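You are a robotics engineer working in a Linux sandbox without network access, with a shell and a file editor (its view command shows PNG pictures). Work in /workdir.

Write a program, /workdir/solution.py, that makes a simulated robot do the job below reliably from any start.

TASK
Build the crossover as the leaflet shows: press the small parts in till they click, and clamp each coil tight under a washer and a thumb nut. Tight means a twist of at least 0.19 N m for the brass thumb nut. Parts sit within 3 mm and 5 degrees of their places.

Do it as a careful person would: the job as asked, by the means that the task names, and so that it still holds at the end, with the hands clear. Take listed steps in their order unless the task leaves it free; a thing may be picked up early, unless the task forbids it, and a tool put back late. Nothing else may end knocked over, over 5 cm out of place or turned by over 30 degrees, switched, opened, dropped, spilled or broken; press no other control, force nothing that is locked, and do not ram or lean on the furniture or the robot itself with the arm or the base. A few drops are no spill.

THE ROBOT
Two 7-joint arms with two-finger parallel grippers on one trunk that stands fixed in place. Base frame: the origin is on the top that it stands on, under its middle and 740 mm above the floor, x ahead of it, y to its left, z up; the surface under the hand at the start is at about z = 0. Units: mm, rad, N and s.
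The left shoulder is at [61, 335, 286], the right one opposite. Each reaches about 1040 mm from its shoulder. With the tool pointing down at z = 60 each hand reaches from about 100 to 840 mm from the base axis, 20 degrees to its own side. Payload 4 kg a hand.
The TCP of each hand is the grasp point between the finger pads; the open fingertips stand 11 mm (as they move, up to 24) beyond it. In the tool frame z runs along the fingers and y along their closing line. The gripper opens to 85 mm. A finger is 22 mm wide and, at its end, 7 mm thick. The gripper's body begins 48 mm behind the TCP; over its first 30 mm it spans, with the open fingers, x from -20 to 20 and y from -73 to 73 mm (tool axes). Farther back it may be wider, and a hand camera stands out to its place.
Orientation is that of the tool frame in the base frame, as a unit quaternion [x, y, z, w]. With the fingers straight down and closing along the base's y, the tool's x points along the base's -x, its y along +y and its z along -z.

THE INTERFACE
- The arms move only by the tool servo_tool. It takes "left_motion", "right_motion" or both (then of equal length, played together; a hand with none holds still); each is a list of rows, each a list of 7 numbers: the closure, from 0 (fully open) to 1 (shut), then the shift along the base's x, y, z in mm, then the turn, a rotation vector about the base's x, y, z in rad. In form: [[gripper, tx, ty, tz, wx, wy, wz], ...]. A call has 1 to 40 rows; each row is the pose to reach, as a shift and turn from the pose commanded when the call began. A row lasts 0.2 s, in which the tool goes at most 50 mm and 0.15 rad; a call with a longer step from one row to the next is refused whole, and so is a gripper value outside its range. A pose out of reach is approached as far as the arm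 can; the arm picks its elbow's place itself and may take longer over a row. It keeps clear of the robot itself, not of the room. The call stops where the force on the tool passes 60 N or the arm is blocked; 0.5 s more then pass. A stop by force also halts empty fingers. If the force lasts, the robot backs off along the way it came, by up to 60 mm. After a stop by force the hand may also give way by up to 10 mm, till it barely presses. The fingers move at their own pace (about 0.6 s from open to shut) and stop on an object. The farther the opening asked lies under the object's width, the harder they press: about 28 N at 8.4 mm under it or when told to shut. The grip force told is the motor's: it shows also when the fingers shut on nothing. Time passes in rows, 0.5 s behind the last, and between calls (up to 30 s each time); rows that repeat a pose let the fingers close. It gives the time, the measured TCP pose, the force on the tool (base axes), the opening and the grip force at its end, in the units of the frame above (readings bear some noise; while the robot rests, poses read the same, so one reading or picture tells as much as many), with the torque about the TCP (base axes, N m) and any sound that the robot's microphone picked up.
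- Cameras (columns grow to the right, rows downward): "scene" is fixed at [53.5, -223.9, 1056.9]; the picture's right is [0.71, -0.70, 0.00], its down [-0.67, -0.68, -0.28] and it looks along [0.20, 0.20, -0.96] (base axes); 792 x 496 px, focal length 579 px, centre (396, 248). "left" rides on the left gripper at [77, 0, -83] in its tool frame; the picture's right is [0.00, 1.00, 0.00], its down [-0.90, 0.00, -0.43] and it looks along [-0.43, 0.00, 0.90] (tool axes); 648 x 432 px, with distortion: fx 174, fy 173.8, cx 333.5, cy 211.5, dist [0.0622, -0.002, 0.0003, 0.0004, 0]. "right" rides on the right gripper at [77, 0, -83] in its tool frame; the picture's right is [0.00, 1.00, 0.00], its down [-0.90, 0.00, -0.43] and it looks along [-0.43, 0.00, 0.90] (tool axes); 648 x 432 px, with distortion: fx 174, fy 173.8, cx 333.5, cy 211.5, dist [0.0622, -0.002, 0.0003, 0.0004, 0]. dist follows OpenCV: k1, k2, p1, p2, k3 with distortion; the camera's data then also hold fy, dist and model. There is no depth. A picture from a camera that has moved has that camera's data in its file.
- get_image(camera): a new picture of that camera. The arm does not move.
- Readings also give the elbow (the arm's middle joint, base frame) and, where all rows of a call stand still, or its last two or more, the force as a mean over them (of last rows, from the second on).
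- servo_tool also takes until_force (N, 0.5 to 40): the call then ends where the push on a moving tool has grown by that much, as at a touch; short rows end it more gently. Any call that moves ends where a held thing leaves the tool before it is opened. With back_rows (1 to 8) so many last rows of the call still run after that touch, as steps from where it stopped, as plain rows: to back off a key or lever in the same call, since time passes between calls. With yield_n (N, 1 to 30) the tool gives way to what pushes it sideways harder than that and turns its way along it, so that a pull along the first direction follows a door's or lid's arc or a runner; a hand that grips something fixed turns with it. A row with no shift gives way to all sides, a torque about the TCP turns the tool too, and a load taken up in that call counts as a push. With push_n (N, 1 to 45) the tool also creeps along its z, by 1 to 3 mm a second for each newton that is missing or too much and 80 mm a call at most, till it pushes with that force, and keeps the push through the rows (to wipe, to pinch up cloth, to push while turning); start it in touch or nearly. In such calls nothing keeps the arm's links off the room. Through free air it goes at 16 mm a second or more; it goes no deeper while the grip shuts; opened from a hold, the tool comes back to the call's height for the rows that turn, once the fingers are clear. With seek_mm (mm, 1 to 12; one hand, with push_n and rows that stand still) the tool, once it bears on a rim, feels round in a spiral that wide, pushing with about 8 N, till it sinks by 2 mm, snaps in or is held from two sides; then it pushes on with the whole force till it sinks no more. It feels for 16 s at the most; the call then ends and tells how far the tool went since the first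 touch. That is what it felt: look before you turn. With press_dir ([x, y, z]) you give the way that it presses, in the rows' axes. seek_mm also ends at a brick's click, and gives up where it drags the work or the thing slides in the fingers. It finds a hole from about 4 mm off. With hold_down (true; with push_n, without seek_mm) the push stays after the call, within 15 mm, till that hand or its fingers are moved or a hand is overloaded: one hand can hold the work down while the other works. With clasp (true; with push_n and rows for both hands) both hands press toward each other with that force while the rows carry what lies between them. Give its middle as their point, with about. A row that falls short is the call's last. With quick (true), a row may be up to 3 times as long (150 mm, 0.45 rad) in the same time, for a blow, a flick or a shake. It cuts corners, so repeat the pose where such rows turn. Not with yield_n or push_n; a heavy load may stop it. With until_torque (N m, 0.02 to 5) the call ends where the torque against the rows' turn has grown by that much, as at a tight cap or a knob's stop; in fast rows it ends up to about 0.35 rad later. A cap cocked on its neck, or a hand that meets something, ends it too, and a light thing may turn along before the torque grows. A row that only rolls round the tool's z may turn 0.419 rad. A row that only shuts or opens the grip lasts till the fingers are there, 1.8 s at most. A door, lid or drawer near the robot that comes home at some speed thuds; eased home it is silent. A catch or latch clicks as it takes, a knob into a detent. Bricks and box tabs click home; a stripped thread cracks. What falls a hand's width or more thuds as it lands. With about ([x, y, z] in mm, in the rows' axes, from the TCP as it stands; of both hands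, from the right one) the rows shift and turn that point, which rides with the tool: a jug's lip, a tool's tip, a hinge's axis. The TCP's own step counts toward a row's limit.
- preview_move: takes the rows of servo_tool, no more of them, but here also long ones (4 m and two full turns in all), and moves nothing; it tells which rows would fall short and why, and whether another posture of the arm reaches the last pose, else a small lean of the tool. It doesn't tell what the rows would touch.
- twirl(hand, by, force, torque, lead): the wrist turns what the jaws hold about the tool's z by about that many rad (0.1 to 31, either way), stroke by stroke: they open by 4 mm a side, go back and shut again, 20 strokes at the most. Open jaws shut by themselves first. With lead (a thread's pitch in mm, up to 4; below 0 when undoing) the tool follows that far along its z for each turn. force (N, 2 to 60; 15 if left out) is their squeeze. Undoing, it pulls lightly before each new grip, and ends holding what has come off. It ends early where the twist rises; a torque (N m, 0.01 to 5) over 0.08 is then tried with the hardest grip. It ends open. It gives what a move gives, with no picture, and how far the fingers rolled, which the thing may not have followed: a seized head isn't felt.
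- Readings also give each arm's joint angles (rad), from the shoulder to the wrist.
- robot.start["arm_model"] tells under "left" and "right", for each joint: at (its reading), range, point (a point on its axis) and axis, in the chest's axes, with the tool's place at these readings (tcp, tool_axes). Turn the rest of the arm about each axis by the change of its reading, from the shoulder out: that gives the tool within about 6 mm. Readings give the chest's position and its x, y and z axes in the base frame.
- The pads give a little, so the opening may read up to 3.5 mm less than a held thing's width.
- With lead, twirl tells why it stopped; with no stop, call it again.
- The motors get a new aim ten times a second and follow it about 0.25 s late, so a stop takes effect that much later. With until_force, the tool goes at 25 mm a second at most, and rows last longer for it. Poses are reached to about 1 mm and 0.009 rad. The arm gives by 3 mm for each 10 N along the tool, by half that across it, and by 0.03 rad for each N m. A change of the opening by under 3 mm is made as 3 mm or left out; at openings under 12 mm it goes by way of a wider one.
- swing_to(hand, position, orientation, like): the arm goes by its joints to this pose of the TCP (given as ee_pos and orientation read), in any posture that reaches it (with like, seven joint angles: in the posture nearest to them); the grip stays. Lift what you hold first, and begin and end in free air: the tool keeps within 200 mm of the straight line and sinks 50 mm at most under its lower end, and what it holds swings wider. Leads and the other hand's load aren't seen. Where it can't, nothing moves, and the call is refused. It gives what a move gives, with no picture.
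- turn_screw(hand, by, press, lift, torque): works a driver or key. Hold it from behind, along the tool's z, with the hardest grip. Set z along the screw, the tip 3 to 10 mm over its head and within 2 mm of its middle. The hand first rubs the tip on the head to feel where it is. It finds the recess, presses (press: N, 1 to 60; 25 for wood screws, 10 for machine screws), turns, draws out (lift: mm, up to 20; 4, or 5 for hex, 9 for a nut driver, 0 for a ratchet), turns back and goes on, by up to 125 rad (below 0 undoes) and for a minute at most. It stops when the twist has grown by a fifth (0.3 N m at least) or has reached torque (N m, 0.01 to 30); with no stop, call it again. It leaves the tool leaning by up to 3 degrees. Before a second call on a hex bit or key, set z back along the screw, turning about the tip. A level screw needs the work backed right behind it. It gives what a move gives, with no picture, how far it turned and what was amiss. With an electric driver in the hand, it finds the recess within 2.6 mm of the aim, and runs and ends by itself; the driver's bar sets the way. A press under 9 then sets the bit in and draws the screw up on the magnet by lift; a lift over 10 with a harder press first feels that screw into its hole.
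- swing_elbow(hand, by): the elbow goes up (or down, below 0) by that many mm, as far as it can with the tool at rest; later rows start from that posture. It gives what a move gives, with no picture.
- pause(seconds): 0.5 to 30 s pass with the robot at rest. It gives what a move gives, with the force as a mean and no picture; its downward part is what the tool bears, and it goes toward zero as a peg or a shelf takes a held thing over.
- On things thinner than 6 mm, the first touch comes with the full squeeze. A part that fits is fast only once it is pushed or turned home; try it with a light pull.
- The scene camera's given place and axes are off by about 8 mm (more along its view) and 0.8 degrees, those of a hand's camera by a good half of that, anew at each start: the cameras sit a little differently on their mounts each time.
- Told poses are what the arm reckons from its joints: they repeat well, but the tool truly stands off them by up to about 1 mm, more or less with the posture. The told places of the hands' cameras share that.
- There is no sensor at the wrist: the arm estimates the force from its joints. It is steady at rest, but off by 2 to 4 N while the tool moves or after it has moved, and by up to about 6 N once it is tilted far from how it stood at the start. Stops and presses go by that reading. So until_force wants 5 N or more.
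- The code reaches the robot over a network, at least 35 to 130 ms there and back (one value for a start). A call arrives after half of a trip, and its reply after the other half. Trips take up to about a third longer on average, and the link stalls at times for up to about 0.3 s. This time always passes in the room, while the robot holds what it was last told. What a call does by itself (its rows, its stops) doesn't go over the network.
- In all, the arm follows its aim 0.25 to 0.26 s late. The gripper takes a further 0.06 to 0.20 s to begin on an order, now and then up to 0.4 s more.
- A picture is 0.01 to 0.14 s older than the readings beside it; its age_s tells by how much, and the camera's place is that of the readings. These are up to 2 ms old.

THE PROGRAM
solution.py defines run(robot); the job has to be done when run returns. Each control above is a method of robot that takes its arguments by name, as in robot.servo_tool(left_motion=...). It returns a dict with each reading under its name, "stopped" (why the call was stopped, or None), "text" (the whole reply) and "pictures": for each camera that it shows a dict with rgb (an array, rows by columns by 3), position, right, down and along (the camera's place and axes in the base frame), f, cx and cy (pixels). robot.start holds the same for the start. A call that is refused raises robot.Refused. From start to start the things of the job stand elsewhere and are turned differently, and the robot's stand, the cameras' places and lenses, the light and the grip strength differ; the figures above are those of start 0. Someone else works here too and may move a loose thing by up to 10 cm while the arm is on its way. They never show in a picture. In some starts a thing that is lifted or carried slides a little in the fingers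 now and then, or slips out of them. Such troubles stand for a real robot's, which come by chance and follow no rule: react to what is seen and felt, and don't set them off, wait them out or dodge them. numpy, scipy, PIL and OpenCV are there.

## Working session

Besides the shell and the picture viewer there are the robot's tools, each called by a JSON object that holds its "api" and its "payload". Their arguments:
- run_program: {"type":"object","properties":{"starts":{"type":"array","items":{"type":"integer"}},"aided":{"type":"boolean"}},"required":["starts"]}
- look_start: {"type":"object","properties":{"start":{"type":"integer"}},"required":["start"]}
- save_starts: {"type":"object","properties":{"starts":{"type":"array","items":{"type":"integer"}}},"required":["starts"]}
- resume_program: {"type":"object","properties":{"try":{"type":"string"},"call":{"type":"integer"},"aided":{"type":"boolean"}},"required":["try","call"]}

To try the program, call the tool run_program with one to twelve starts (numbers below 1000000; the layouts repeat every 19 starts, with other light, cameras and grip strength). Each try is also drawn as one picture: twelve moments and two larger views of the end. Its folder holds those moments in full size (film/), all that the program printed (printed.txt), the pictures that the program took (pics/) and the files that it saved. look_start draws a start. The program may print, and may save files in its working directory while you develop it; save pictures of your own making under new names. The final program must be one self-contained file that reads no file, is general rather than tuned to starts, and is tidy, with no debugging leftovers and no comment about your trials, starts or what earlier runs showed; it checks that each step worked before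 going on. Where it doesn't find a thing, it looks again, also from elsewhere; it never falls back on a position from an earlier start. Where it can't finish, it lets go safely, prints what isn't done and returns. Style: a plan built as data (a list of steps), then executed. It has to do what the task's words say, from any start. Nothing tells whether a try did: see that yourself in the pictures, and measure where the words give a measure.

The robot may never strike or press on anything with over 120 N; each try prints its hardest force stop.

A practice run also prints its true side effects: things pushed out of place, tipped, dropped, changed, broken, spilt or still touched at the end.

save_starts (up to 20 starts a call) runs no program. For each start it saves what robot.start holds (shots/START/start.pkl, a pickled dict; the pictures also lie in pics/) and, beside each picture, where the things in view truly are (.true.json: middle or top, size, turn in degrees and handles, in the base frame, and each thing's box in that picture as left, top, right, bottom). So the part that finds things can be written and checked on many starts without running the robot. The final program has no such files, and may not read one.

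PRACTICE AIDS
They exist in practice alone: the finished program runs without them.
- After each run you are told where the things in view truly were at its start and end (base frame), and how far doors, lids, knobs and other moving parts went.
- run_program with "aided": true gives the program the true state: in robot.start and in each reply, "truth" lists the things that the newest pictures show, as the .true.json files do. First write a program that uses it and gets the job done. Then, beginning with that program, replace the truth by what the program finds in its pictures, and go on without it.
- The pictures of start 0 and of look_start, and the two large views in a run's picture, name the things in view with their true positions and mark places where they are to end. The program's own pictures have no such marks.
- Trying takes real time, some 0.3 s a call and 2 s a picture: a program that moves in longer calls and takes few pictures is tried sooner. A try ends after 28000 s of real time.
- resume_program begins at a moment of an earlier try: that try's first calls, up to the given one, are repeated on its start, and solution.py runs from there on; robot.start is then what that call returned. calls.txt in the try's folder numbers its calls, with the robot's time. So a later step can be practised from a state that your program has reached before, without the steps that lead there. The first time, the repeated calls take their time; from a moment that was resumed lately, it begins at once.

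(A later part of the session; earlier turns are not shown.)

```bash
cd /workdir; ls -la; wc -l src/*; cat build.sh; cat src/00_head.py src/10_job.py src/20_geom.py
```

```text
total 35260
drwxr-xr-x  8 agent agent     4096 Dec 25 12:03 .
drwxr-xr-x 22 root  root      4096 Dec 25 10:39 ..
-rw-r--r--  1 agent agent     3141 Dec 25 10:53 ba.py
-rwxr-xr-x  1 agent agent      220 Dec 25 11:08 build.sh
-rw-r--r--  1 agent agent     1284 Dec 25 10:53 cam0.py
-rw-r--r--  1 agent agent 13443214 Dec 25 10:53 cams4.pkl
-rw-r--r--  1 agent agent    58481 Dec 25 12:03 core.py
-rw-r--r--  1 agent agent      780 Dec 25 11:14 dev.py
-rw-r--r--  1 agent agent     5249 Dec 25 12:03 fake.py
-rw-r--r--  1 agent agent      248 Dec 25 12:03 fk.sh
-rw-r--r--  1 agent agent      845 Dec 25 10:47 mont.py
drwxr-xr-x  2 agent agent     4096 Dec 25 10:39 pics
drwxr-xr-x 14 agent agent     4096 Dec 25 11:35 runs
-rw-r--r--  1 agent agent 22400497 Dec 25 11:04 scams.pkl
drwxr-xr-x 21 agent agent     4096 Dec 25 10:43 shots
-rw-r--r--  1 agent agent    58481 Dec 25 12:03 solution.py
drwxr-xr-x  2 agent agent     4096 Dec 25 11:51 src
drwxr-xr-x  3 agent agent     4096 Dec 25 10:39 start0
-rw-r--r--  1 agent agent      828 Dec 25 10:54 t1.py
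-rw-r--r--  1 agent agent     1774 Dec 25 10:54 t2.py
-rw-r--r--  1 agent agent     1046 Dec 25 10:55 t3.py
-rw-r--r--  1 agent agent     1809 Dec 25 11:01 t4.py
-rw-r--r--  1 agent agent     2136 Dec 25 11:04 t5.py
-rw-r--r--  1 agent agent     1226 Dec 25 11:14 t6.py
-rw-r--r--  1 agent agent      909 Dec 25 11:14 t7.py
-rw-r--r--  1 agent agent     1521 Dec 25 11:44 t8.py
-rw-r--r--  1 agent agent      758 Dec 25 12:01 t9.py
drwxr-xr-x  2 agent agent     4096 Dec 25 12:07 v
-rw-r--r--  1 agent agent     2150 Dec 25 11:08 x1.py
-rw-r--r--  1 agent agent     1199 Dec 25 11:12 x2.py
-rw-r--r--  1 agent agent     1822 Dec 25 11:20 x3.py
-rw-r--r--  1 agent agent     2774 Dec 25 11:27 x4.py
-rw-r--r--  1 agent agent      813 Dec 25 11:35 x5.py
-rw-r--r--  1 agent agent     1545 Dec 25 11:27 xarm.py
-rw-r--r--  1 agent agent     2690 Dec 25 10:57 xlib.py
-rw-r--r--  1 agent agent      798 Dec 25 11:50 xtruth.py
   15 src/00_head.py
   60 src/10_job.py
  186 src/20_geom.py
   88 src/30_arm.py
  168 src/40_vision.py
  127 src/50_hand.py
   61 src/55_world.py
  259 src/60_plan.py
  336 src/70_build.py
 1300 total
#!/bin/bash
# build.sh [extra files...]: solution.py = the sources, then the extras
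cd /workdir; cat src/[0-9]*.py > core.py; cat core.py "$@" > solution.py; python3 -c "import ast;ast.parse(open('solution.py').read())"
"""Builds the loudspeaker crossover that the leaflet shows.

The hand cameras find the board, calibrate themselves on its print and find the loose parts.
Every path is tried on a model of the arm and the bench before it is driven. Units: mm, rad, N.
"""
import functools
import itertools
from collections import namedtuple

import cv2
import numpy as np
from scipy.optimize import least_squares
from scipy.spatial.distance import cdist
from scipy.spatial.transform import Rotation

# ---------------------------------------------------------------- the job

# A part's own frame: x along it, z up as it sits on the board, the origin in its body's middle.
# grip is how far the fingertips stay above its underside; pitch is the spacing of its pins.
Kind = namedtuple("Kind", "name shape size colour grip pitch")
BLUE = Kind("blue capacitor", "tube", (30, 16, 16), "blue", 5, 0)
YELLOW = Kind("yellow capacitor", "tube", (38, 20, 20), "yellow", 7, 0)
RED = Kind("red capacitor", "tube", (46, 26, 26), "red", 9, 0)
FUSE = Kind("fuse", "tube", (38, 12, 12), "white", 3, 0)
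RESISTOR = Kind("resistor", "block", (48, 13, 13), "white", 1.8, 36)
PLUG = Kind("terminal plug", "block", (27, 15, 18), "green", 1.8, 14)
LARGE_COIL = Kind("large coil", "disc", (54, 54, 26), "coil", 9, 0)
SMALL_COIL = Kind("small coil", "disc", (42, 42, 20), "coil", 6, 0)
WASHER = Kind("washer", "disc", (28, 28, 8), "white", 1.8, 0)
NUT = Kind("thumb nut", "disc", (26, 26, 15), "brass", 4, 0)
PIN_LENGTH = 8
THREAD_PITCH = 1.0
NUT_TORQUE = 0.3

# The leaflet's steps. A seat is the middle of the fitted part in the board's frame: x to the
# right as the print reads, y away from the reader, z above the bench.
Step = namedtuple("Step", "action kind fitting seat")
PLAN = [
    Step("clip_in", BLUE, "3.3 uF", (0, -29, 24)),
    Step("clip_in", YELLOW, "6.8 uF", (0, 12, 26)),
    Step("clip_in", RED, "15 uF", (0, 58, 29)),
    Step("plug_in", RESISTOR, "R1", (-80, -21, 27.5)),
    Step("plug_in", RESISTOR, "R2", (82, -12, 27.5)),
    Step("clip_in", FUSE, "2 A", (82, -60, 22)),
    Step("plug_in", PLUG, "IN", (-80, -64, 30)),
    Step("plug_in", PLUG, "OUT", (0, -67, 30)),
    Step("slide_on", LARGE_COIL, "left stud", (-80, 38, 25)),
    Step("slide_on", SMALL_COIL, "right stud", (82, 44, 22)),
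    Step("slide_on", WASHER, "left stud", (-80, 38, 42)),
    Step("slide_on", WASHER, "right stud", (82, 44, 36)),
    Step("screw_on", NUT, "left stud", (-80, 38, 53.5)),
    Step("screw_on", NUT, "right stud", (82, 44, 47.5)),
]

# The board's drawing, and the fixed things of its bench, in the board's frame.
BOARD_TOP = 12
BOARD_HALF = (124.3, 84.3)
PRINTED_RINGS = [(-79.3, 37.45, 28.3), (81.35, 43.5, 22.4)]
FITTING_TOPS = {"3.3 uF": 27, "6.8 uF": 28, "15 uF": 31, "2 A": 27, "R1": 21, "R2": 21, "IN": 21, "OUT": 21,
                "left stud": 53, "right stud": 47}
PLATE = (190, 350, -115, 115, 12)
BENCH_BOXES = [  # x from, x to, y from, y to, top
    (-125, 125, -85, 85, BOARD_TOP),
    (-140, -92, -100, -54, 9), (92, 140, -100, -54, 9),
    (-140, -92, 54, 100, 9), (92, 140, 54, 100, 9),
    PLATE,
    (434, 586, -140, 140, 12), (449, 600, -135, 135, 96),  # the next job's rack and its boards
    (575, 1500, 145, 400, 280), (620, 1500, -130, 145, 40),
    (-720, -540, -100, 400, 60), (-1500, -720, -100, 400, 280),  # the next bench's tray and tools
    (-3000, 3000, 350, 1000, 3000),  # the wall
]
WORK_AREA = (-520, 450, -420, 345)
LEAFLET_PROFILE = [(-96.5, 0), (38, 265), (66, 265), (96.5, 0)]
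LEAFLET_HALF = 210

# ---------------------------------------------------------------- geometry

UP = np.array([0.0, 0.0, 1.0])
FINGERS_DOWN = np.diag([-1.0, 1.0, -1.0])


def spin(axis, angle):
    """The rotation matrix for a turn about a unit axis."""
    return cv2.Rodrigues(np.multiply(axis, float(angle)))[0]


def frame(position, rotation=np.eye(3)):
    result = np.eye(4)
    result[:3, :3], result[:3, 3] = rotation, position
    return result


def level_frame(x, y, z, yaw):
    return frame((x, y, z), spin(UP, yaw))


def nudge(change):
    """A frame from a shift and a rotation vector."""
    return frame(change[:3], cv2.Rodrigues(np.array(change[3:6], float))[0])


def apply(transform, points):
    return np.asarray(points, float) @ transform[:3, :3].T + transform[:3, 3]


def inverse(transform):
    return np.linalg.inv(transform)


def turn_between(start, end):
    return cv2.Rodrigues(end @ start.T)[0].ravel()


def wrap(angle):
    return (angle + np.pi) % (2 * np.pi) - np.pi


def unit(vector):
    return vector / np.linalg.norm(vector, axis=-1, keepdims=True)


def heading(vector):
    return np.arctan2(vector[1], vector[0])


def level(angle):
    return np.array([np.cos(angle), np.sin(angle), 0.0])


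def tool_frame(pose):
    """A tool pose is [x, y, z, yaw, tilt, roll]; a positive tilt leans the hand to its camera's side."""
    turn = spin(UP, pose[3]) @ spin((1, 0, 0), pose[5]) @ spin((0, -1, 0), pose[4])
    return frame(pose[:3], turn @ FINGERS_DOWN)


def tool_pose(transform):
    yaw, roll, pitch = Rotation.from_matrix(transform[:3, :3] @ FINGERS_DOWN).as_euler("ZXY")
    return np.r_[transform[:3, 3], yaw, -pitch, roll]


def at_height(pose, z):
    return np.r_[pose[:2], z, pose[3:]]


def raised(pose, by):
    return at_height(pose, pose[2] + by)


def backed(pose, by):
    return np.r_[pose[:3] - by * tool_frame(pose)[:3, 2], pose[3:]]


def facing_like(pose, other):
    """The same pose, with its yaw told within half a turn of the other's."""
    return np.r_[pose[:3], other[3] + wrap(pose[3] - other[3]), pose[4:]]


def between(waypoints, step=22.0, turn=0.13):
    """Closely spaced poses along the waypoints, without the first."""
    poses = []
    for start, end in zip(waypoints, waypoints[1:]):
        change = end - start
        count = np.ceil(max(np.linalg.norm(change[:3]) / step, np.linalg.norm(change[3:]) / turn, 1))
        poses += [start + change * f for f in np.arange(1, count + 1) / count]
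    return poses


def grid(*axes):
    return np.array(list(itertools.product(*axes)), float)


def ring(radius, z, count=32):
    angles = np.arange(count) * 2 * np.pi / count
    return np.c_[radius * np.cos(angles), radius * np.sin(angles), np.full(count, z)]


@functools.cache
def body_points(kind):
    """The corners of a part's body, in its own frame."""
    half = np.array(kind.size) / 2
    if kind.shape == "block":
        return grid(*[(-h, h) for h in half])
    if kind.shape == "disc":
        return np.vstack([ring(half[0], z, 48) for z in (-half[2], half[2])])
    return np.vstack([ring(half[1], x, 24) for x in (-half[0], half[0])])[:, ::-1]


@functools.cache
def symmetries(kind):
    """The turns after which a part is the same again."""
    if kind.shape == "disc":
        flips = (0,) if kind == NUT else (0, 2)
        turns = grid(flips, np.arange(16) / 4)
    else:
        turns = grid(range(4) if kind.shape == "tube" else [0], (0, 2))
    return [frame((0, 0, 0), spin(UP, b) @ spin((1, 0, 0), a)) for a, b in turns * np.pi / 2]


def pin_points(kind, out=PIN_LENGTH):
    return grid((-kind.pitch / 2, kind.pitch / 2), [0], [-kind.size[2] / 2 - out])


def outer_points(kind):
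    return np.vstack([body_points(kind), pin_points(kind)]) if kind.pitch else body_points(kind)


# A solid is convex: rows [normal, offset], each at most the distance to it.

def solid_round(points, normals):
    normals = unit(np.asarray(normals, float))
    return np.c_[normals, -(np.asarray(points) @ normals.T).max(axis=0)]


def moved_solid(solid, transform):
    return solid @ inverse(transform)


ALL_ROUND = np.array([n for n in grid(*[(-1, 0, 1)] * 3) if n.any()])


def box_solid(x0, x1, y0, y1, top, bottom=-50):
    return solid_round(grid((x0, x1), (y0, y1), (bottom, top)), ALL_ROUND)


def column_solid(x, y, radius, top):
    points = np.vstack([ring(radius, z) for z in (-50, top)]) + (x, y, 0)
    return solid_round(points, np.vstack([ring(1, 0, 16), ring(1, 1, 8), [UP]]))


class Obstacles:
    """Solids, and the balls of the other arm. A ball is a row [x, y, z, radius]."""
    FAR = 60.0

    def __init__(self, solids, balls=None):
        self.planes, self.balls = np.vstack(solids), balls
        self.counts = np.array([len(solid) for solid in solids])
        self.starts = np.cumsum(self.counts) - self.counts

    def clearance(self, balls):
        """The smallest gap to these balls, up to FAR."""
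        middles, radii, normals = balls[:, :3], balls[:, 3:], self.planes[:, :3]
        low, high = (middles - radii).min(axis=0), (middles + radii).max(axis=0)
        bounds = (normals @ (high + low) - np.abs(normals) @ (high - low)) / 2 + self.planes[:, 3]
        near = np.maximum.reduceat(bounds, self.starts) < self.FAR
        gap = self.FAR
        if near.any():
            planes, counts = self.planes[np.repeat(near, self.counts)], self.counts[near]
            sides = middles @ planes[:, :3].T + planes[:, 3]
            gap = min(gap, (np.maximum.reduceat(sides, np.cumsum(counts) - counts, axis=1) - radii).min())
        if self.balls is not None:
            gap = min(gap, (cdist(middles, self.balls[:, :3]) - radii - self.balls[:, 3]).min())
        return gap


def with_radius(points, radius):
    return np.c_[points, np.full(len(points), radius)]


def moved_balls(balls, transform):
    return np.c_[apply(transform, balls[:, :3]), balls[:, 3]]
```

```bash
cd /workdir; cat src/30_arm.py src/40_vision.py
```

```text
# ---------------------------------------------------------------- the robot's model

FULL_OPENING = 85.0
FINGER_HALF = 11.0
CAMERA_MOUNT = frame((77, 0, -83), spin((0, -1, 0), 0.445) @ spin(UP, np.pi / 2))
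ROBOT_SOLIDS = [column_solid(0, 0, 49, 70), box_solid(-130, 70, -29, 29, 93, 68), column_solid(-25, 0, 22, 1200),
                column_solid(60, 330, 48, 340), column_solid(60, -330, 48, 340)]


def fingertip(opening):
    """How far the fingertips stand beyond the TCP; they swing on a 57 mm link."""
    return np.sqrt(57.1 ** 2 - (opening / 2 - 4.9) ** 2) - 32.8


@functools.cache
def hand_balls(opening):
    """Balls that cover the fingers, the gripper, its camera and the wrist, in the tool frame."""
    tip, half = fingertip(opening), opening / 2
    knuckle, elbow = np.array([0, half + 21, tip - 48]), np.array([0, 50 + 0.25 * half, -64 - 0.5 * half])
    links = np.linspace(knuckle, elbow, 4)
    finger = np.vstack([
        with_radius(grid(np.linspace(-11, 11, 6), (half, half + 7), (tip, tip - 7)), 0),
        with_radius(grid((-6, 0, 6), [half + 6], (tip - 15, tip - 23, tip - 31)), 6),
        with_radius(grid((-10, 10), [half + 8], [tip - 45]), 10),
        with_radius(np.vstack([links + (x, 0, 0) for x in (-5, 5)]), 11)])
    return np.vstack([
        finger, finger * (1, -1, 1, 1),
        with_radius(grid([0], (-25, 0, 25), [-70]), 23),
        with_radius(grid([0], [0], [-122]), 43),
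        with_radius(grid([0], [0], (-160, -200, -240, -280, -310)), 49),
        with_radius(grid([-48], (-12, 12), (-87, -111)), 12),
        with_radius(grid((72, 88), (-11, 11), [-95]), 17),
        with_radius(grid([58], (-26, 0, 26), [-152]), 24)])


class Chain:
    """One arm's joints. Like the robot, it follows a path with the least joint motion."""

    def __init__(self, start, hand):
        model = start["arm_model"][hand]
        chest = frame(start["chest position"], np.array(start["chest axes"]).T)
        self.zero = np.array(model["at"])
        self.low, self.high = np.array(model["range"]).T
        self.points = np.c_[apply(chest, model["point"]), np.ones(7)]
        axes = np.array(model["axis"]) @ chest[:3, :3].T
        self.axes = axes / np.linalg.norm(axes, axis=1, keepdims=True)
        self.twists = np.zeros((7, 4, 4))
        self.twists[:, :3, :3] = np.cross(np.eye(3), self.axes[:, None])
        self.twists[:, :3, 3] = np.cross(self.points[:, :3], self.axes)
        self.tool = chest @ frame(model["tcp"], np.array(model["tool_axes"]).T)

    def forward(self, angles):
        """The tool frame, the joints' places and the joints' axes."""
        turns = (angles - self.zero)[:, None, None]
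        links = np.eye(4) + np.sin(turns) * self.twists + (1 - np.cos(turns)) * (self.twists @ self.twists)
        links = np.array(list(itertools.accumulate(links, np.matmul)))
        places = (links @ self.points[..., None])[:, :3, 0]
        return links[-1] @ self.tool, places, (links[:, :3, :3] @ self.axes[..., None])[..., 0]

    def reach(self, angles, target):
        """The angles for a nearby tool frame; None near a joint's limit or a straight elbow or wrist."""
        for _ in range(8):
            tool, places, axes = self.forward(angles)
            miss = np.concatenate([(target[:3, 3] - tool[:3, 3]) / 300, turn_between(tool[:3, :3], target[:3, :3])])
            if np.abs(miss).max() < 0.004:
                inside = (angles > self.low + 0.06) & (angles < self.high - 0.06)
                return angles if inside.all() and angles[3] > 0.35 and angles[5] > 0.18 else None
            jacobian = np.hstack([np.cross(axes, tool[:3, 3] - places) / 300, axes])
            change = jacobian @ np.linalg.solve(jacobian.T @ jacobian + 1e-5 * np.eye(6), miss)
            if np.abs(change).max() > 0.5:
                return None
            angles = angles + change
        return None

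    def elbow_slack(self, angles):
        """How far the elbow could rise with the tool at rest; 0 where that would set the upper arm upright."""
        shoulder, elbow, wrist = self.forward(angles)[1][[1, 3, 5]]
        axis = unit(wrist - shoulder)
        arm = elbow - shoulder - axis * (axis @ (elbow - shoulder))
        top = elbow - arm + np.linalg.norm(arm) * unit(UP - axis * axis[2])
        return top[2] - elbow[2] if (top - shoulder)[:2] @ unit(axis[:2]) > 90 else 0

    def link_balls(self, angles):
        """Balls along the upper arm's outer half and the forearm."""
        places = self.forward(angles)[1]
        shares = np.linspace(0, 1, 5)[:, None]
        return with_radius(np.vstack([places[a] + shares * (places[b] - places[a]) for a, b in ((2, 3), (3, 5))]), 62)

# ---------------------------------------------------------------- pictures


class View:
    """A hand camera's picture, with the tool frame at which it was taken."""

    def __init__(self, picture, tcp, opening, mount):
        self.rgb = picture["rgb"].astype(np.float32)
        told = Rotation.from_matrix(np.array([picture[k] for k in ("right", "down", "along")]).T)
        self.tool = frame(tcp, told.as_matrix() @ CAMERA_MOUNT[:3, :3].T)
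        self.opening, self.mount = opening, mount
        self.focal = np.array([picture["f"], picture.get("fy", picture["f"])])
        self.centre = np.array([picture["cx"], picture["cy"]]) - 0.5
        self.dist = np.array(picture.get("dist", np.zeros(5)), float)

    @property
    def eye(self):
        return (self.tool @ self.mount)[:3, 3]

    def project(self, points):
        local = apply(inverse(self.tool @ self.mount), points)
        depth = np.maximum(local[..., 2], 1e-3)
        x, y = local[..., 0] / depth, local[..., 1] / depth
        k1, k2, p1, p2, k3 = self.dist
        r2 = np.minimum(x * x + y * y, 10)
        gain = 1 + r2 * (k1 + r2 * (k2 + r2 * k3))
        bent = [x * gain + 2 * p1 * x * y + p2 * (r2 + 2 * x * x),
                y * gain + 2 * p2 * x * y + p1 * (r2 + 2 * y * y)]
        return np.clip(np.stack(bent, axis=-1) * self.focal + self.centre, -5000, 5000)

    def sample(self, pixels, image=None):
        """The picture's values at a two-dimensional array of pixels."""
        image = self.rgb if image is None else image
        return cv2.remap(image, pixels.astype(np.float32), None, cv2.INTER_LINEAR)

    def open_mask(self):
        """1 where the hand itself doesn't block the view."""
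        mask = np.ones(self.rgb.shape[:2], np.uint8)
        mask[:3] = mask[-3:] = mask[:, :3] = mask[:, -3:] = 0
        tip, half = fingertip(self.opening), self.opening / 2
        pieces = [grid((-22, 22), (-75, 75), (-48, -80))]
        for side in (-1, 1):
            pad = grid((-12, 12), (half - 0.7, half + 8), (tip + 1, tip - 38))
            knuckle = grid((-14, 14), (half + 2, half + 29), (tip - 35, tip - 52))
            links = np.vstack([knuckle, grid((-21, 21), (5, 75), [-60])])
            pieces += [piece * (1, side, 1) for piece in (pad, np.vstack([pad[::2] + (0, 3, 0), knuckle]), links)]
        for piece in pieces:
            hull = cv2.convexHull(self.project(apply(self.tool, piece)).round().astype(np.int32))
            cv2.fillConvexPoly(mask, hull, 0)
        return mask


def plan_points(origin, x_range, y_range, z, step):
    """A level grid of points in a frame, rows along y."""
    x, y = np.meshgrid(np.arange(*x_range, step), np.arange(*y_range, step))
    return apply(origin, np.dstack([x, y, np.full(x.shape, z)]))


def peak(values):
    """The index of the highest value of each row, between samples too."""
    rows = np.arange(len(values))
    index = np.clip(values.argmax(axis=1), 1, values.shape[1] - 2)
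    before, top, after = (values[rows, index + k] for k in (-1, 0, 1))
    return index + np.clip(0.5 * (after - before) / np.maximum(2 * top - before - after, 1e-6), -1, 1)


def find_board(views):
    """The rough frame of the green board, its front toward the robot; None if it isn't seen."""
    step = 4
    points = plan_points(np.eye(4), (-100, 900), (-600, 600), BOARD_TOP, step)
    green = np.zeros(points.shape[:2], np.float32)
    for view in views:
        red, middle, blue = np.moveaxis(view.rgb, 2, 0)
        score = np.clip(((middle - np.maximum(red, blue)) / (middle + 20) - 0.04) / 0.1, 0, 1)
        green = np.maximum(green, view.sample(view.project(points), score))
    patch = plan_points(np.eye(4), (-180, 181), (-180, 181), 0, step)
    best = (0.45, None)
    for yaw in np.radians(np.arange(0, 180, 1.5)):
        outside = (np.abs(patch @ spin(UP, yaw))[..., :2] - BOARD_HALF).max(axis=2)
        inner, rim = outside < 0, (outside >= 0) & (outside < 24)
        score = cv2.filter2D(green, -1, (inner / inner.sum() - rim / rim.sum()).astype(np.float32))
        if score.max() > best[0]:
            middle = points.reshape(-1, 3)[score.argmax()]
            away = middle @ level(yaw + np.pi / 2) > 0
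            best = (score.max(), level_frame(*middle[:2], 0, yaw if away else yaw + np.pi))
    return best[1]


def board_lines():
    """Points on the board's white rings and pale rim, with their normals and weights."""
    circle = ring(1, 0, 60)
    points = [circle * radius + (x, y, BOARD_TOP) for x, y, radius in PRINTED_RINGS]
    normals = [circle, circle]
    along = np.linspace(-0.97, 0.97, 30)[:, None]
    for normal in ring(1, 0, 4):
        points.append((normal + along * np.cross(UP, normal)) * (*BOARD_HALF, 0) + BOARD_TOP * UP)
        normals.append(np.tile(normal, (len(along), 1)))
    return np.vstack(points), np.vstack(normals), np.repeat([1.0, 0.5], 120)


def bright_lines(view):
    grey = view.rgb.min(axis=2)
    return cv2.morphologyEx(grey, cv2.MORPH_TOPHAT, np.ones((7, 7), np.uint8)) * view.open_mask()


def match_lines(view, board):
    """The board's frame in this view alone, by trying shifts and turns round the given one."""
    points = board_lines()[0]
    response = cv2.GaussianBlur(np.minimum(bright_lines(view), 60), (0, 0), 1.2)
    for span, step in ((20, 2.5), (3, 1)):
        shifts = grid(*[np.arange(-span, span + 0.1, step)] * 3)
        tries = []
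        for yaw in np.arange(-span, span + 0.1, 2 * step) / 300:
            turned = board @ level_frame(0, 0, 0, yaw)
            score = view.sample(view.project(apply(turned, points) + shifts[:, None]), response).mean(axis=1)
            tries.append((score.max(), frame(shifts[score.argmax()]) @ turned))
        board = max(tries, key=lambda t: t[0])[1]
    return board


def measure_lines(view, board, reach):
    """Where the board's lines lie in the picture: their indices, pixels and pixel normals."""
    points, normals, _ = board_lines()
    pixels = view.project(apply(board, points))
    along = view.project(apply(board, points + 0.2 * np.cross(UP, normals))) - pixels
    along /= np.linalg.norm(along, axis=1, keepdims=True) + 1e-9
    across = along[:, ::-1] * (1, -1)
    offsets = np.arange(-reach - 3, reach + 3.1, 0.25)
    line = pixels[:, None] + across[:, None] * offsets[:, None]
    grey = view.rgb.min(axis=2)
    profile = sum(view.sample(line + k * along[:, None], grey) for k in (-1, 0, 1)) / 3
    profile = cv2.GaussianBlur(profile, (13, 1), 2.0)
    before, middle, after = profile[:, :-24], profile[:, 12:-12], profile[:, 24:]
    index = peak(middle - (before + after) / 2)
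    height = (middle - np.maximum(before, after))[np.arange(len(index)), index.round().astype(int)]
    found = pixels + across * (index * 0.25 - reach)[:, None]
    good = (height > 14) & (np.abs(index * 0.25 - reach) < reach - 0.2)
    good &= view.sample(line, view.open_mask()).all(axis=1)
    return np.flatnonzero(good), found[good], across[good]


def calibrate(views, board):
    """Fits a camera's mount and the board's frame to its views; None if they don't agree."""
    points, _, weights = board_lines()
    seen = [match_lines(view, board) for view in views]
    spread = np.array([6, 6, 8, 0.01, 0.01, 0.01, 50, 50, 0.7, 0.2])

    def unpack(x):
        for view in views:
            view.mount = CAMERA_MOUNT @ nudge(x[:6])
        return board @ level_frame(*x[6:])

    def misses(x):
        fitted = unpack(x)
        return np.concatenate([
            ((view.project(apply(fitted, points[index])) - pixels) * across).sum(axis=1) * weights[index]
            for view, (index, pixels, across) in zip(views, lines)])

    x = np.zeros(10)
    for reach in (3, 2.5, 2):
        lines = [measure_lines(view, guess, reach) for view, guess in zip(views, seen)]
        if sum(len(index) for index, _, _ in lines) < 40 * len(views):
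            return None
        for loss in ("soft_l1", "cauchy"):
            x = least_squares(lambda x: np.r_[misses(x), x / spread], x, loss=loss, f_scale=0.5, x_scale=spread).x
        seen = [unpack(x)] * len(views)
    return (views[0].mount, seen[0]) if np.median(np.abs(misses(x))) < 0.45 else None
```

```bash
cd /workdir; cat src/50_hand.py src/55_world.py
```

```text
# ---------------------------------------------------------------- driving a hand


class Trouble(Exception):
    """Something didn't work this time; the step may be tried again, after a look at where."""

    def __init__(self, what, where=None):
        super().__init__(what)
        self.where = where


class Hand:
    """One arm with its gripper and camera. The rig holds the newest readings."""

    def __init__(self, rig, name):
        self.rig, self.name = rig, name
        self.side = 1 if name == "left" else -1
        self.chain = Chain(rig.readings, name)
        self.aim_opening(self.opening)
        self.mount = CAMERA_MOUNT
        self.board = None    # the board's frame as this arm reckons it
        self.part = None     # what it holds
        self.held = None     # that part's frame in the tool frame
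        self.parked = False
        self.parked_balls = None

    def reading(self, what):
        return self.rig.readings[f"{self.name}_{what}"]

    @property
    def tool(self):
        return frame(self.reading("ee_pos"), Rotation.from_quat(self.reading("orientation")).as_matrix())

    @property
    def pose(self):
        return tool_pose(self.tool)

    @property
    def angles(self):
        return np.array(self.reading("joint angles"))

    @property
    def opening(self):
        return self.reading("grip_width")

    @property
    def other(self):
        return next(hand for hand in self.rig.hands if hand is not self)

    def balls(self):
        hand = np.array([[0, 0, -20, 65], [0, 0, -70, 78], [50, 0, -110, 65], *hand_balls(0)[hand_balls(0)[:, 3] > 40]])
        return np.vstack([self.chain.link_balls(self.angles), moved_balls(hand, self.tool)])

    def look(self):
        picture = self.rig.robot.get_image(camera=self.name)["pictures"][self.name]
        return View(picture, self.tool[:3, 3], self.opening, self.mount)

    def servo(self, poses, **options):
        start, rows = self.tool, []
        for pose in poses:
            turn = turn_between(start[:3, :3], tool_frame(pose)[:3, :3])
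            rows.append([self.closure, *map(float, pose[:3] - start[:3, 3]), *map(float, turn)])
        self.parked = False
        return self.rig.call("servo_tool", **{f"{self.name}_motion": rows}, **options)

    def drive(self, waypoints, step=22.0):
        """Goes along the waypoints through free air, with a short rest at each corner."""
        poses = []
        for leg in zip(waypoints, waypoints[1:]):
            poses += between(leg, step) + [leg[1]]
        for first in range(0, len(poses) - 1, 22):
            reply = self.servo(poses[:-1][first:first + 22])
            if reply["stopped"]:
                raise Trouble(f"the {self.name} hand stopped: {reply['stopped']}")
        if np.linalg.norm(self.pose[:3] - poses[-1][:3]) > 4:
            raise Trouble(f"the {self.name} hand fell short")

    def go(self, pose, step=22.0):
        self.drive([self.pose, facing_like(pose, self.pose)], step)

    def settle(self, pose):
        """Goes to a nearby pose and takes out what the motors leave over."""
        for _ in range(4):
            self.go(pose, 8.0)
            if np.linalg.norm(self.pose[:2] - pose[:2]) < 0.35:
                break

    def feel_to(self, pose, force=10, step=4.0):
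        """Goes to a nearby pose but stops at a touch; tells whether it touched."""
        poses = between([self.pose, facing_like(pose, self.pose)], step)
        for first in range(0, len(poses), 40):
            if self.servo(poses[first:first + 40], until_force=force)["stopped"]:
                return True
        return False

    def aim_opening(self, opening):
        """Sets the opening that the next rows ask for."""
        self.closure = float(np.clip(1 - opening / FULL_OPENING, 0, 1))

    def set_opening(self, opening):
        self.aim_opening(opening)
        self.servo([self.pose])

    def lift_elbow(self):
        slack = self.chain.elbow_slack(self.angles)
        if slack > 25 and abs(self.angles[6]) < 2.4:
            self.rig.call("swing_elbow", hand=self.name, by=float(slack))


class Rig:
    def __init__(self, robot):
        self.robot, self.readings = robot, robot.start
        self.sounds = []
        self.hands = [Hand(self, name) for name in ("left", "right")]

    def call(self, control, **arguments):
        try:
            self.readings = getattr(self.robot, control)(**arguments)
        except self.robot.Refused as refusal:
            raise Trouble(f"{control} was refused: {refusal}") from None
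        self.sounds.append(str(self.readings.get("heard", "")))
        return self.readings

    def heard(self, *words):
        """Whether such a sound came since the sounds were last cleared."""
        return any(word in sound for word in words for sound in self.sounds)

# ---------------------------------------------------------------- the bench and its parts

PART_NORMALS = np.vstack([ALL_ROUND, spin(UP, np.pi / 8).dot(ring(1, 0, 8).T).T])


class Part:
    def __init__(self, kind, place):
        self.kind, self.place = kind, place
        self.fitting = None

    @property
    def middle(self):
        return self.place[:3, 3]

    def solid(self):
        return moved_solid(solid_round(outer_points(self.kind), PART_NORMALS), self.place)


def part_balls(kind):
    points = outer_points(kind)
    points = points if kind.shape == "block" else points[::3]
    return np.vstack([with_radius(points, 0), with_radius(points * (0, 1, 1), 0), [0, 0, 0, min(kind.size) / 2]])


def leaflet_points(leaflet, half=LEAFLET_HALF):
    return apply(leaflet, [(x, y, z) for x in (-half, half) for y, z in LEAFLET_PROFILE])


def fitting_solid(step):
    (x, y, _), top = step.seat, FITTING_TOPS[step.fitting]
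    if step.kind.shape == "disc":
        return column_solid(x, y, 3.5, top)
    length, width = np.array(step.kind.size[:2]) / 2 + (4 if step.kind.shape == "tube" else 0)
    return box_solid(x - length, x + length, y - width, y + width, top)


class World:
    """What is known of the bench. Till the leaflet is measured, it gets all the room it may take."""

    def __init__(self, board):
        self.board, self.parts = board, []
        self.leaflet, self.leaflet_half = board @ frame((0, 195, 0)), LEAFLET_HALF + 100
        self.fixed = ROBOT_SOLIDS + [moved_solid(box_solid(*box), board) for box in BENCH_BOXES]
        self.fittings = {step.fitting: moved_solid(fitting_solid(step), board) for step in PLAN}

    def loose(self, kind=None):
        return [part for part in self.parts if part.fitting is None and kind in (None, part.kind)]

    def solids(self, without=None, fitting=""):
        """Everything but the bench top; a part, or a fitting with what is on it, may be left out."""
        face = (0, LEAFLET_PROFILE[0][1] - LEAFLET_PROFILE[1][1], LEAFLET_PROFILE[1][0] - LEAFLET_PROFILE[0][0])
        normals = np.vstack([ALL_ROUND, grid((-200, 0, 200), [0], [0]) + face]) @ self.leaflet[:3, :3].T
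        return (self.fixed + [solid_round(leaflet_points(self.leaflet, self.leaflet_half), normals)]
                + [solid for name, solid in self.fittings.items() if name != fitting]
                + [part.solid() for part in self.parts if part is not without and part.fitting != fitting])

    def support(self, point):
        """The height of the bench, or of the board or plate on it, under a point."""
        x, y = apply(inverse(self.board), point)[:2]
        return max([top for x0, x1, y0, y1, top in BENCH_BOXES[:6] if x0 < x < x1 and y0 < y < y1], default=0)
```

```bash
cd /workdir; cat src/60_plan.py
```

```text
# ---------------------------------------------------------------- planning

Route = namedtuple("Route", "waypoints angles")
Grasp = namedtuple("Grasp", "pose held width opening rank")
Move = namedtuple("Move", "hand part grasp rest")   # rest: where it is laid down first, if at all
HOVER = 36
HEIGHTS = (0, 105, 150, 230, 335)
GRASP_TILTS = (0, -0.3, 0.3, -0.6, 0.6, -0.8, 0.75, -0.92, -1.04)
RESTING_TILTS = (-1.1, 0.8)
BENCH_TOP = np.array([[0.0, 0.0, 1.0, 0.0]])


class Space:
    """The room that one hand has among some obstacles, with a given opening and load."""

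    def __init__(self, hand, obstacles, opening, kind=None, held=None):
        self.hand, self.obstacles = hand, obstacles
        self.balls = hand_balls(opening)
        if kind is not None:
            self.balls = np.vstack([self.balls, moved_balls(part_balls(kind), held)])

    def gap(self, pose):
        return self.obstacles.clearance(moved_balls(self.balls, tool_frame(pose)))

    def clear(self, poses, margin):
        return all(self.gap(pose) >= margin for pose in poses[len(poses) // 2::-1] + poses[len(poses) // 2 + 1:])

    def follow(self, angles, poses):
        """The joint angles after these poses; None if the arm can't take them or comes too near."""
        chain = self.hand.chain
        for index, pose in enumerate(poses):
            angles = chain.reach(angles, tool_frame(pose))
            if angles is None or index % 2 == 0 and self.obstacles.clearance(chain.link_balls(angles)) < 10:
                return None
        return angles

    def route(self, start, angles, goal):
        """The lowest way that is free and in reach, either way round; None if there is none."""
        margin = min(10, self.gap(start) - 1, self.gap(goal) - 1)
        near = facing_like(goal, start)
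        far = near - (0, 0, 0, np.copysign(2 * np.pi, near[3] - start[3]), 0, 0)
        ends = [end for end in (near, far) if abs(angles[6] - self.hand.side * (end[3] - start[3])) < 4.6]
        hub = np.array([330, 100 * self.hand.side])
        leaning = [0, 1] if max(abs(start[4]), abs(goal[4])) > 0.35 else [0]
        for by_hub, upright, height, back, end in itertools.product((0, 1), leaning, HEIGHTS, (0, 70), ends):
            first, last = (backed(pose, back) for pose in (start, end))
            high = [at_height(pose, max(height, first[2], last[2])) for pose in (first, last)]
            over = [pose * (1, 1, 1, 1, 1 - upright, 1) for pose in high]
            middle = [np.r_[hub, (over[0][2:] + over[1][2:]) / 2]] * by_hub
            waypoints = [start]
            for pose in (first, high[0], over[0], *middle, over[1], high[1], last, end):
                waypoints += [pose] if np.abs(pose - waypoints[-1]).max() > 0.01 else []
            poses = between(waypoints + [end])
            after = self.follow(angles, poses) if self.clear(poses[::4], margin) else None
            if after is not None and self.clear(poses, margin):
                return Route(waypoints + [end] * (len(waypoints) == 1), after)
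        return None


def in_reach(hand, pose):
    """A quick test with the elbow up: can the elbow and the wrist bend as this pose needs?"""
    tool = tool_frame(pose)
    shoulder, upper, fore = hand.chain.points[1, :3], 421, 314
    way = tool[:3, 3] - 309 * tool[:3, 2] - shoulder
    span, axis = np.linalg.norm(way), unit(way)
    if not 264 < span < 720:
        return False
    along = (upper ** 2 - fore ** 2 + span ** 2) / (2 * span)
    elbow = along * axis + np.sqrt(upper ** 2 - along ** 2) * unit(UP - axis * axis[2])
    return np.cos(2.05) < unit(way - elbow) @ tool[:3, 2] < np.cos(0.12)


def grip_lines(kind):
    """Where the jaws may close on a part: the line and its middle in the part's frame, the width and a cost."""
    middle = np.zeros(3)
    if kind.shape == "disc":
        return [(line, middle, kind.size[0], 0) for line in ring(1, 0, 16)[:8]] + [(UP, middle, kind.size[2], 0)]
    lines = [(line, middle, width, 0) for line, width in zip(np.eye(3), kind.size)]
    if 0 < kind.pitch < 2 * FINGER_HALF:
        lines[2] = (UP, -UP * PIN_LENGTH / 2, kind.size[2] + PIN_LENGTH, 3)
    return lines


def grasp_poses(part):
    """Each way to set the pads on a part as it lies: the tool's pose, the part's width and a cost."""
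    kind, rotation = part.kind, part.place[:3, :3]
    heights = apply(part.place, body_points(kind))[:, 2]
    lowest = heights.min() + 1.8
    round_axis = {"tube": rotation[:, 0], "disc": rotation[:, 2], "block": UP}[kind.shape]
    for line, middle, width, cost in grip_lines(kind):
        closing, middle = rotation @ line, apply(part.place, middle)
        if abs(closing[2]) > 0.45:
            continue
        curved = abs(round_axis[2]) < 0.7 and abs(round_axis @ closing) < 0.5
        if curved:
            lows = [middle[2] - kind.size[1] / 2 + kind.grip]
        else:
            lows = [max(lowest, heights.max() - min(kind.size) + kind.grip), middle[2] + 1]
        for sign, tilt, low in itertools.product((1, -1), GRASP_TILTS, lows):
            if low > heights.max() - 4.5 or kind.pitch and line[2] and abs(tilt) > 0.6:
                continue
            pose = np.array([0, 0, 0, heading(sign * closing) - np.pi / 2, tilt, np.arcsin(sign * closing[2])])
            tips = grid((-FINGER_HALF, FINGER_HALF), (-width / 2, width / 2), [fingertip(width)])
            tips = apply(tool_frame(pose), tips)
            pose[:2] = (middle - tips.mean(axis=0) - level(pose[3]) * FINGER_HALF * np.cos(tilt) * tilt)[:2]
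            pose[2] = max(low - curved * 2 * FINGER_HALF * abs(np.sin(tilt)), lowest) - tips[:, 2].min()
            yield pose, width, cost + 2 * (low > lows[0]) + abs(tilt) * (2 if curved else 1)


def grasp_gap(hand, obstacles, pose, width, opening):
    """The room round the hand as it comes down open and as it shuts."""
    gaps = [Space(hand, obstacles, opening).gap(raised(pose, up)) for up in (0, HOVER / 2, HOVER)]
    return min(gaps + [Space(hand, obstacles, width).gap(pose)])


def centred(held, planned):
    """A part's frame in the hand once the jaws have squared it and drawn it to their middle."""
    turn = turn_between(planned[:3, :3], held[:3, :3])[1]
    return frame((held[0, 3], planned[1, 3], held[2, 3]), spin((0, 1, 0), turn) @ planned[:3, :3])


def tool_poses_at(place, kind, held, tilts):
    """The tool's poses that bring a held part to a place, with the hand level and tilted within limits."""
    poses = []
    for symmetry in symmetries(kind):
        tool = place @ symmetry @ inverse(held)
        if tool[2, 2] < -0.3 and abs(tool[2, 1]) < 0.06:
            poses.append(tool_pose(tool))
    return [pose for pose in poses if tilts[0] <= pose[4] <= tilts[1]]


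def seat_poses(step, board, held):
    if step.kind.shape == "tube" and abs(held[1, 0]) > 0.5 or step.kind.pitch and abs(held[1, 2]) > 0.5:
        return []
    tilts = (-0.1, 0.72) if step.kind.pitch else (-0.07, 0.07)
    return tool_poses_at(board @ frame(step.seat), step.kind, held, tilts)


def seat_hover(step):
    """How far over its seat a part clears the fitting."""
    lowest = step.seat[2] + outer_points(step.kind)[:, 2].min()
    return FITTING_TOPS[step.fitting] + 7 - lowest


def resting_place(kind, x, y, yaw):
    if kind.shape == "block":
        return level_frame(x, y, kind.size[1] / 2, yaw) @ frame((0, 0, 0), spin((1, 0, 0), np.pi / 2))
    return level_frame(x, y, kind.size[2] / 2, yaw)


class Planner:
    """Chooses the hand, the grasp and, for a part that lies awkwardly, a better place to lay it."""

    def __init__(self, rig, world):
        self.rig, self.world = rig, world

    @staticmethod
    def other_arm(hand):
        """The other arm counts where it is parked, since it goes there first."""
        return hand.other.balls() if hand.other.parked_balls is None else hand.other.parked_balls

    def obstacles(self, hand, without=None, fitting="", bench=True):
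        return Obstacles(self.world.solids(without, fitting) + [BENCH_TOP] * bench, self.other_arm(hand))

    def grasps(self, hand, part, without, wanted):
        """The wanted grasps that are in reach and have room, the best first."""
        obstacles, found = self.obstacles(hand, without, bench=False), []
        for pose, width, cost in grasp_poses(part):
            held = inverse(tool_frame(pose)) @ part.place
            if not in_reach(hand, pose) or not wanted(held):
                continue
            balls = moved_balls(hand_balls(width), tool_frame(pose))
            if (balls[:, 2] - balls[:, 3] * 1.1).min() < 1:
                continue
            gap, play = max((min(grasp_gap(hand, obstacles, pose, width, width + play), play / 2), play)
                            for play in (14, 10, 7))
            if gap > 1.2:
                turn = abs(wrap(pose[3] - hand.pose[3]))
                found.append(Grasp(pose, held, width, width + play, min(gap, 5) - cost - 0.1 * turn))
        return sorted(found, key=lambda grasp: -grasp.rank)

    def delivery(self, hand, part, held, width, start, angles, goals, hover, fitting=""):
        """The first goal to which the held part can be carried and lowered, with the route to above it."""
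        carrying = Space(hand, self.obstacles(hand, part), width, part.kind, held)
        leaving = Space(hand, self.obstacles(hand, part, fitting), width + 8)
        for goal in sorted(goals, key=lambda goal: abs(wrap(goal[3] - start[3]))):
            if not in_reach(hand, goal) or min(leaving.gap(goal), carrying.gap(raised(goal, hover)) - 2) < 1:
                continue
            route = carrying.route(start, angles, raised(goal, hover))
            if route:
                end = route.waypoints[-1]
                angles_down = leaving.follow(route.angles, between([end, raised(end, -hover - 5)]))
                if angles_down is not None:
                    return goal, route
        return None

    def approach(self, hand, part, without, grasp):
        """The pose and the angles at which the hand would hold the part just lifted; None if it can't."""
        obstacles = Obstacles(self.world.solids(without) + [part.solid(), BENCH_TOP], self.other_arm(hand))
        space = Space(hand, obstacles, grasp.opening)
        route = space.route(hand.pose, hand.angles, raised(grasp.pose, HOVER))
        if route:
            above = route.waypoints[-1]
            angles = space.follow(route.angles, between([above, raised(above, -HOVER), above]))
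            if angles is not None:
                return above, angles
        return None

    def hands_for(self, part):
        return sorted(self.rig.hands, key=lambda hand: 60 * hand.parked - hand.side * part.middle[1])

    def direct_move(self, step, part, without, least_rank, tries=4):
        for hand in self.hands_for(part):
            def goals(held):
                return [pose for pose in seat_poses(step, hand.board, held) if in_reach(hand, pose)]

            for grasp in self.grasps(hand, part, without, goals)[:tries]:
                lifted = grasp.rank >= least_rank and self.approach(hand, part, without, grasp)
                if lifted and self.delivery(hand, without, grasp.held, grasp.width, *lifted,
                                            goals(grasp.held), seat_hover(step), step.fitting):
                    return Move(hand, part, grasp, None)
        return None

    def free_places(self, part):
        """Places on the bare bench with room round them, the nearest first."""
        spots = apply(self.world.board, grid(np.arange(-360, 361, 40), np.arange(-330, 91, 40), [12]))
        obstacles = Obstacles(self.world.solids(part))
        spots = [spot for spot in spots if obstacles.clearance(np.r_[spot, 0][None]) > part.kind.size[0] / 2 + 24]
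        spots.sort(key=lambda spot: np.linalg.norm(spot - part.middle) + 0.5 * np.linalg.norm(spot - (220, 0, 0)))
        yaws = {"disc": 1, "tube": 2, "block": 12}[part.kind.shape]
        turn = np.pi / 2 if part.kind.shape == "tube" else np.pi / 6
        return [resting_place(part.kind, *spot[:2], k * turn) for spot in spots for k in range(yaws)]

    def resting_move(self, step, part):
        grasps = [(hand, grasp) for hand in self.hands_for(part)
                  for grasp in self.grasps(hand, part, part, lambda held: True)]
        grasps.sort(key=lambda pair: -pair[1].rank)
        good = (place for place in self.free_places(part)[:400]
                if self.direct_move(step, Part(part.kind, place), part, 3, tries=2))
        for (hand, grasp), places in zip(grasps[:24], itertools.tee(good, 24)):
            lifted = self.approach(hand, part, part, grasp)
            for place in itertools.islice(places, 8 if lifted else 0):
                goals = tool_poses_at(place, part.kind, grasp.held, RESTING_TILTS)
                if self.delivery(hand, part, grasp.held, grasp.width, *lifted, goals, HOVER):
                    return Move(hand, part, grasp, place)
        return None

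    def choose(self, step):
        parts = sorted(self.world.loose(step.kind),
                       key=lambda part: np.linalg.norm(part.middle - apply(self.world.board, step.seat)))
        ways = [lambda part: self.direct_move(step, part, part, 1.5),
                lambda part: self.resting_move(step, part),
                lambda part: self.direct_move(step, part, part, -5)]
        for way, part in itertools.product(ways, parts):
            move = way(part)
            if move:
                return move
        raise Trouble(f"there is no safe way to take the {step.kind.name}")
```

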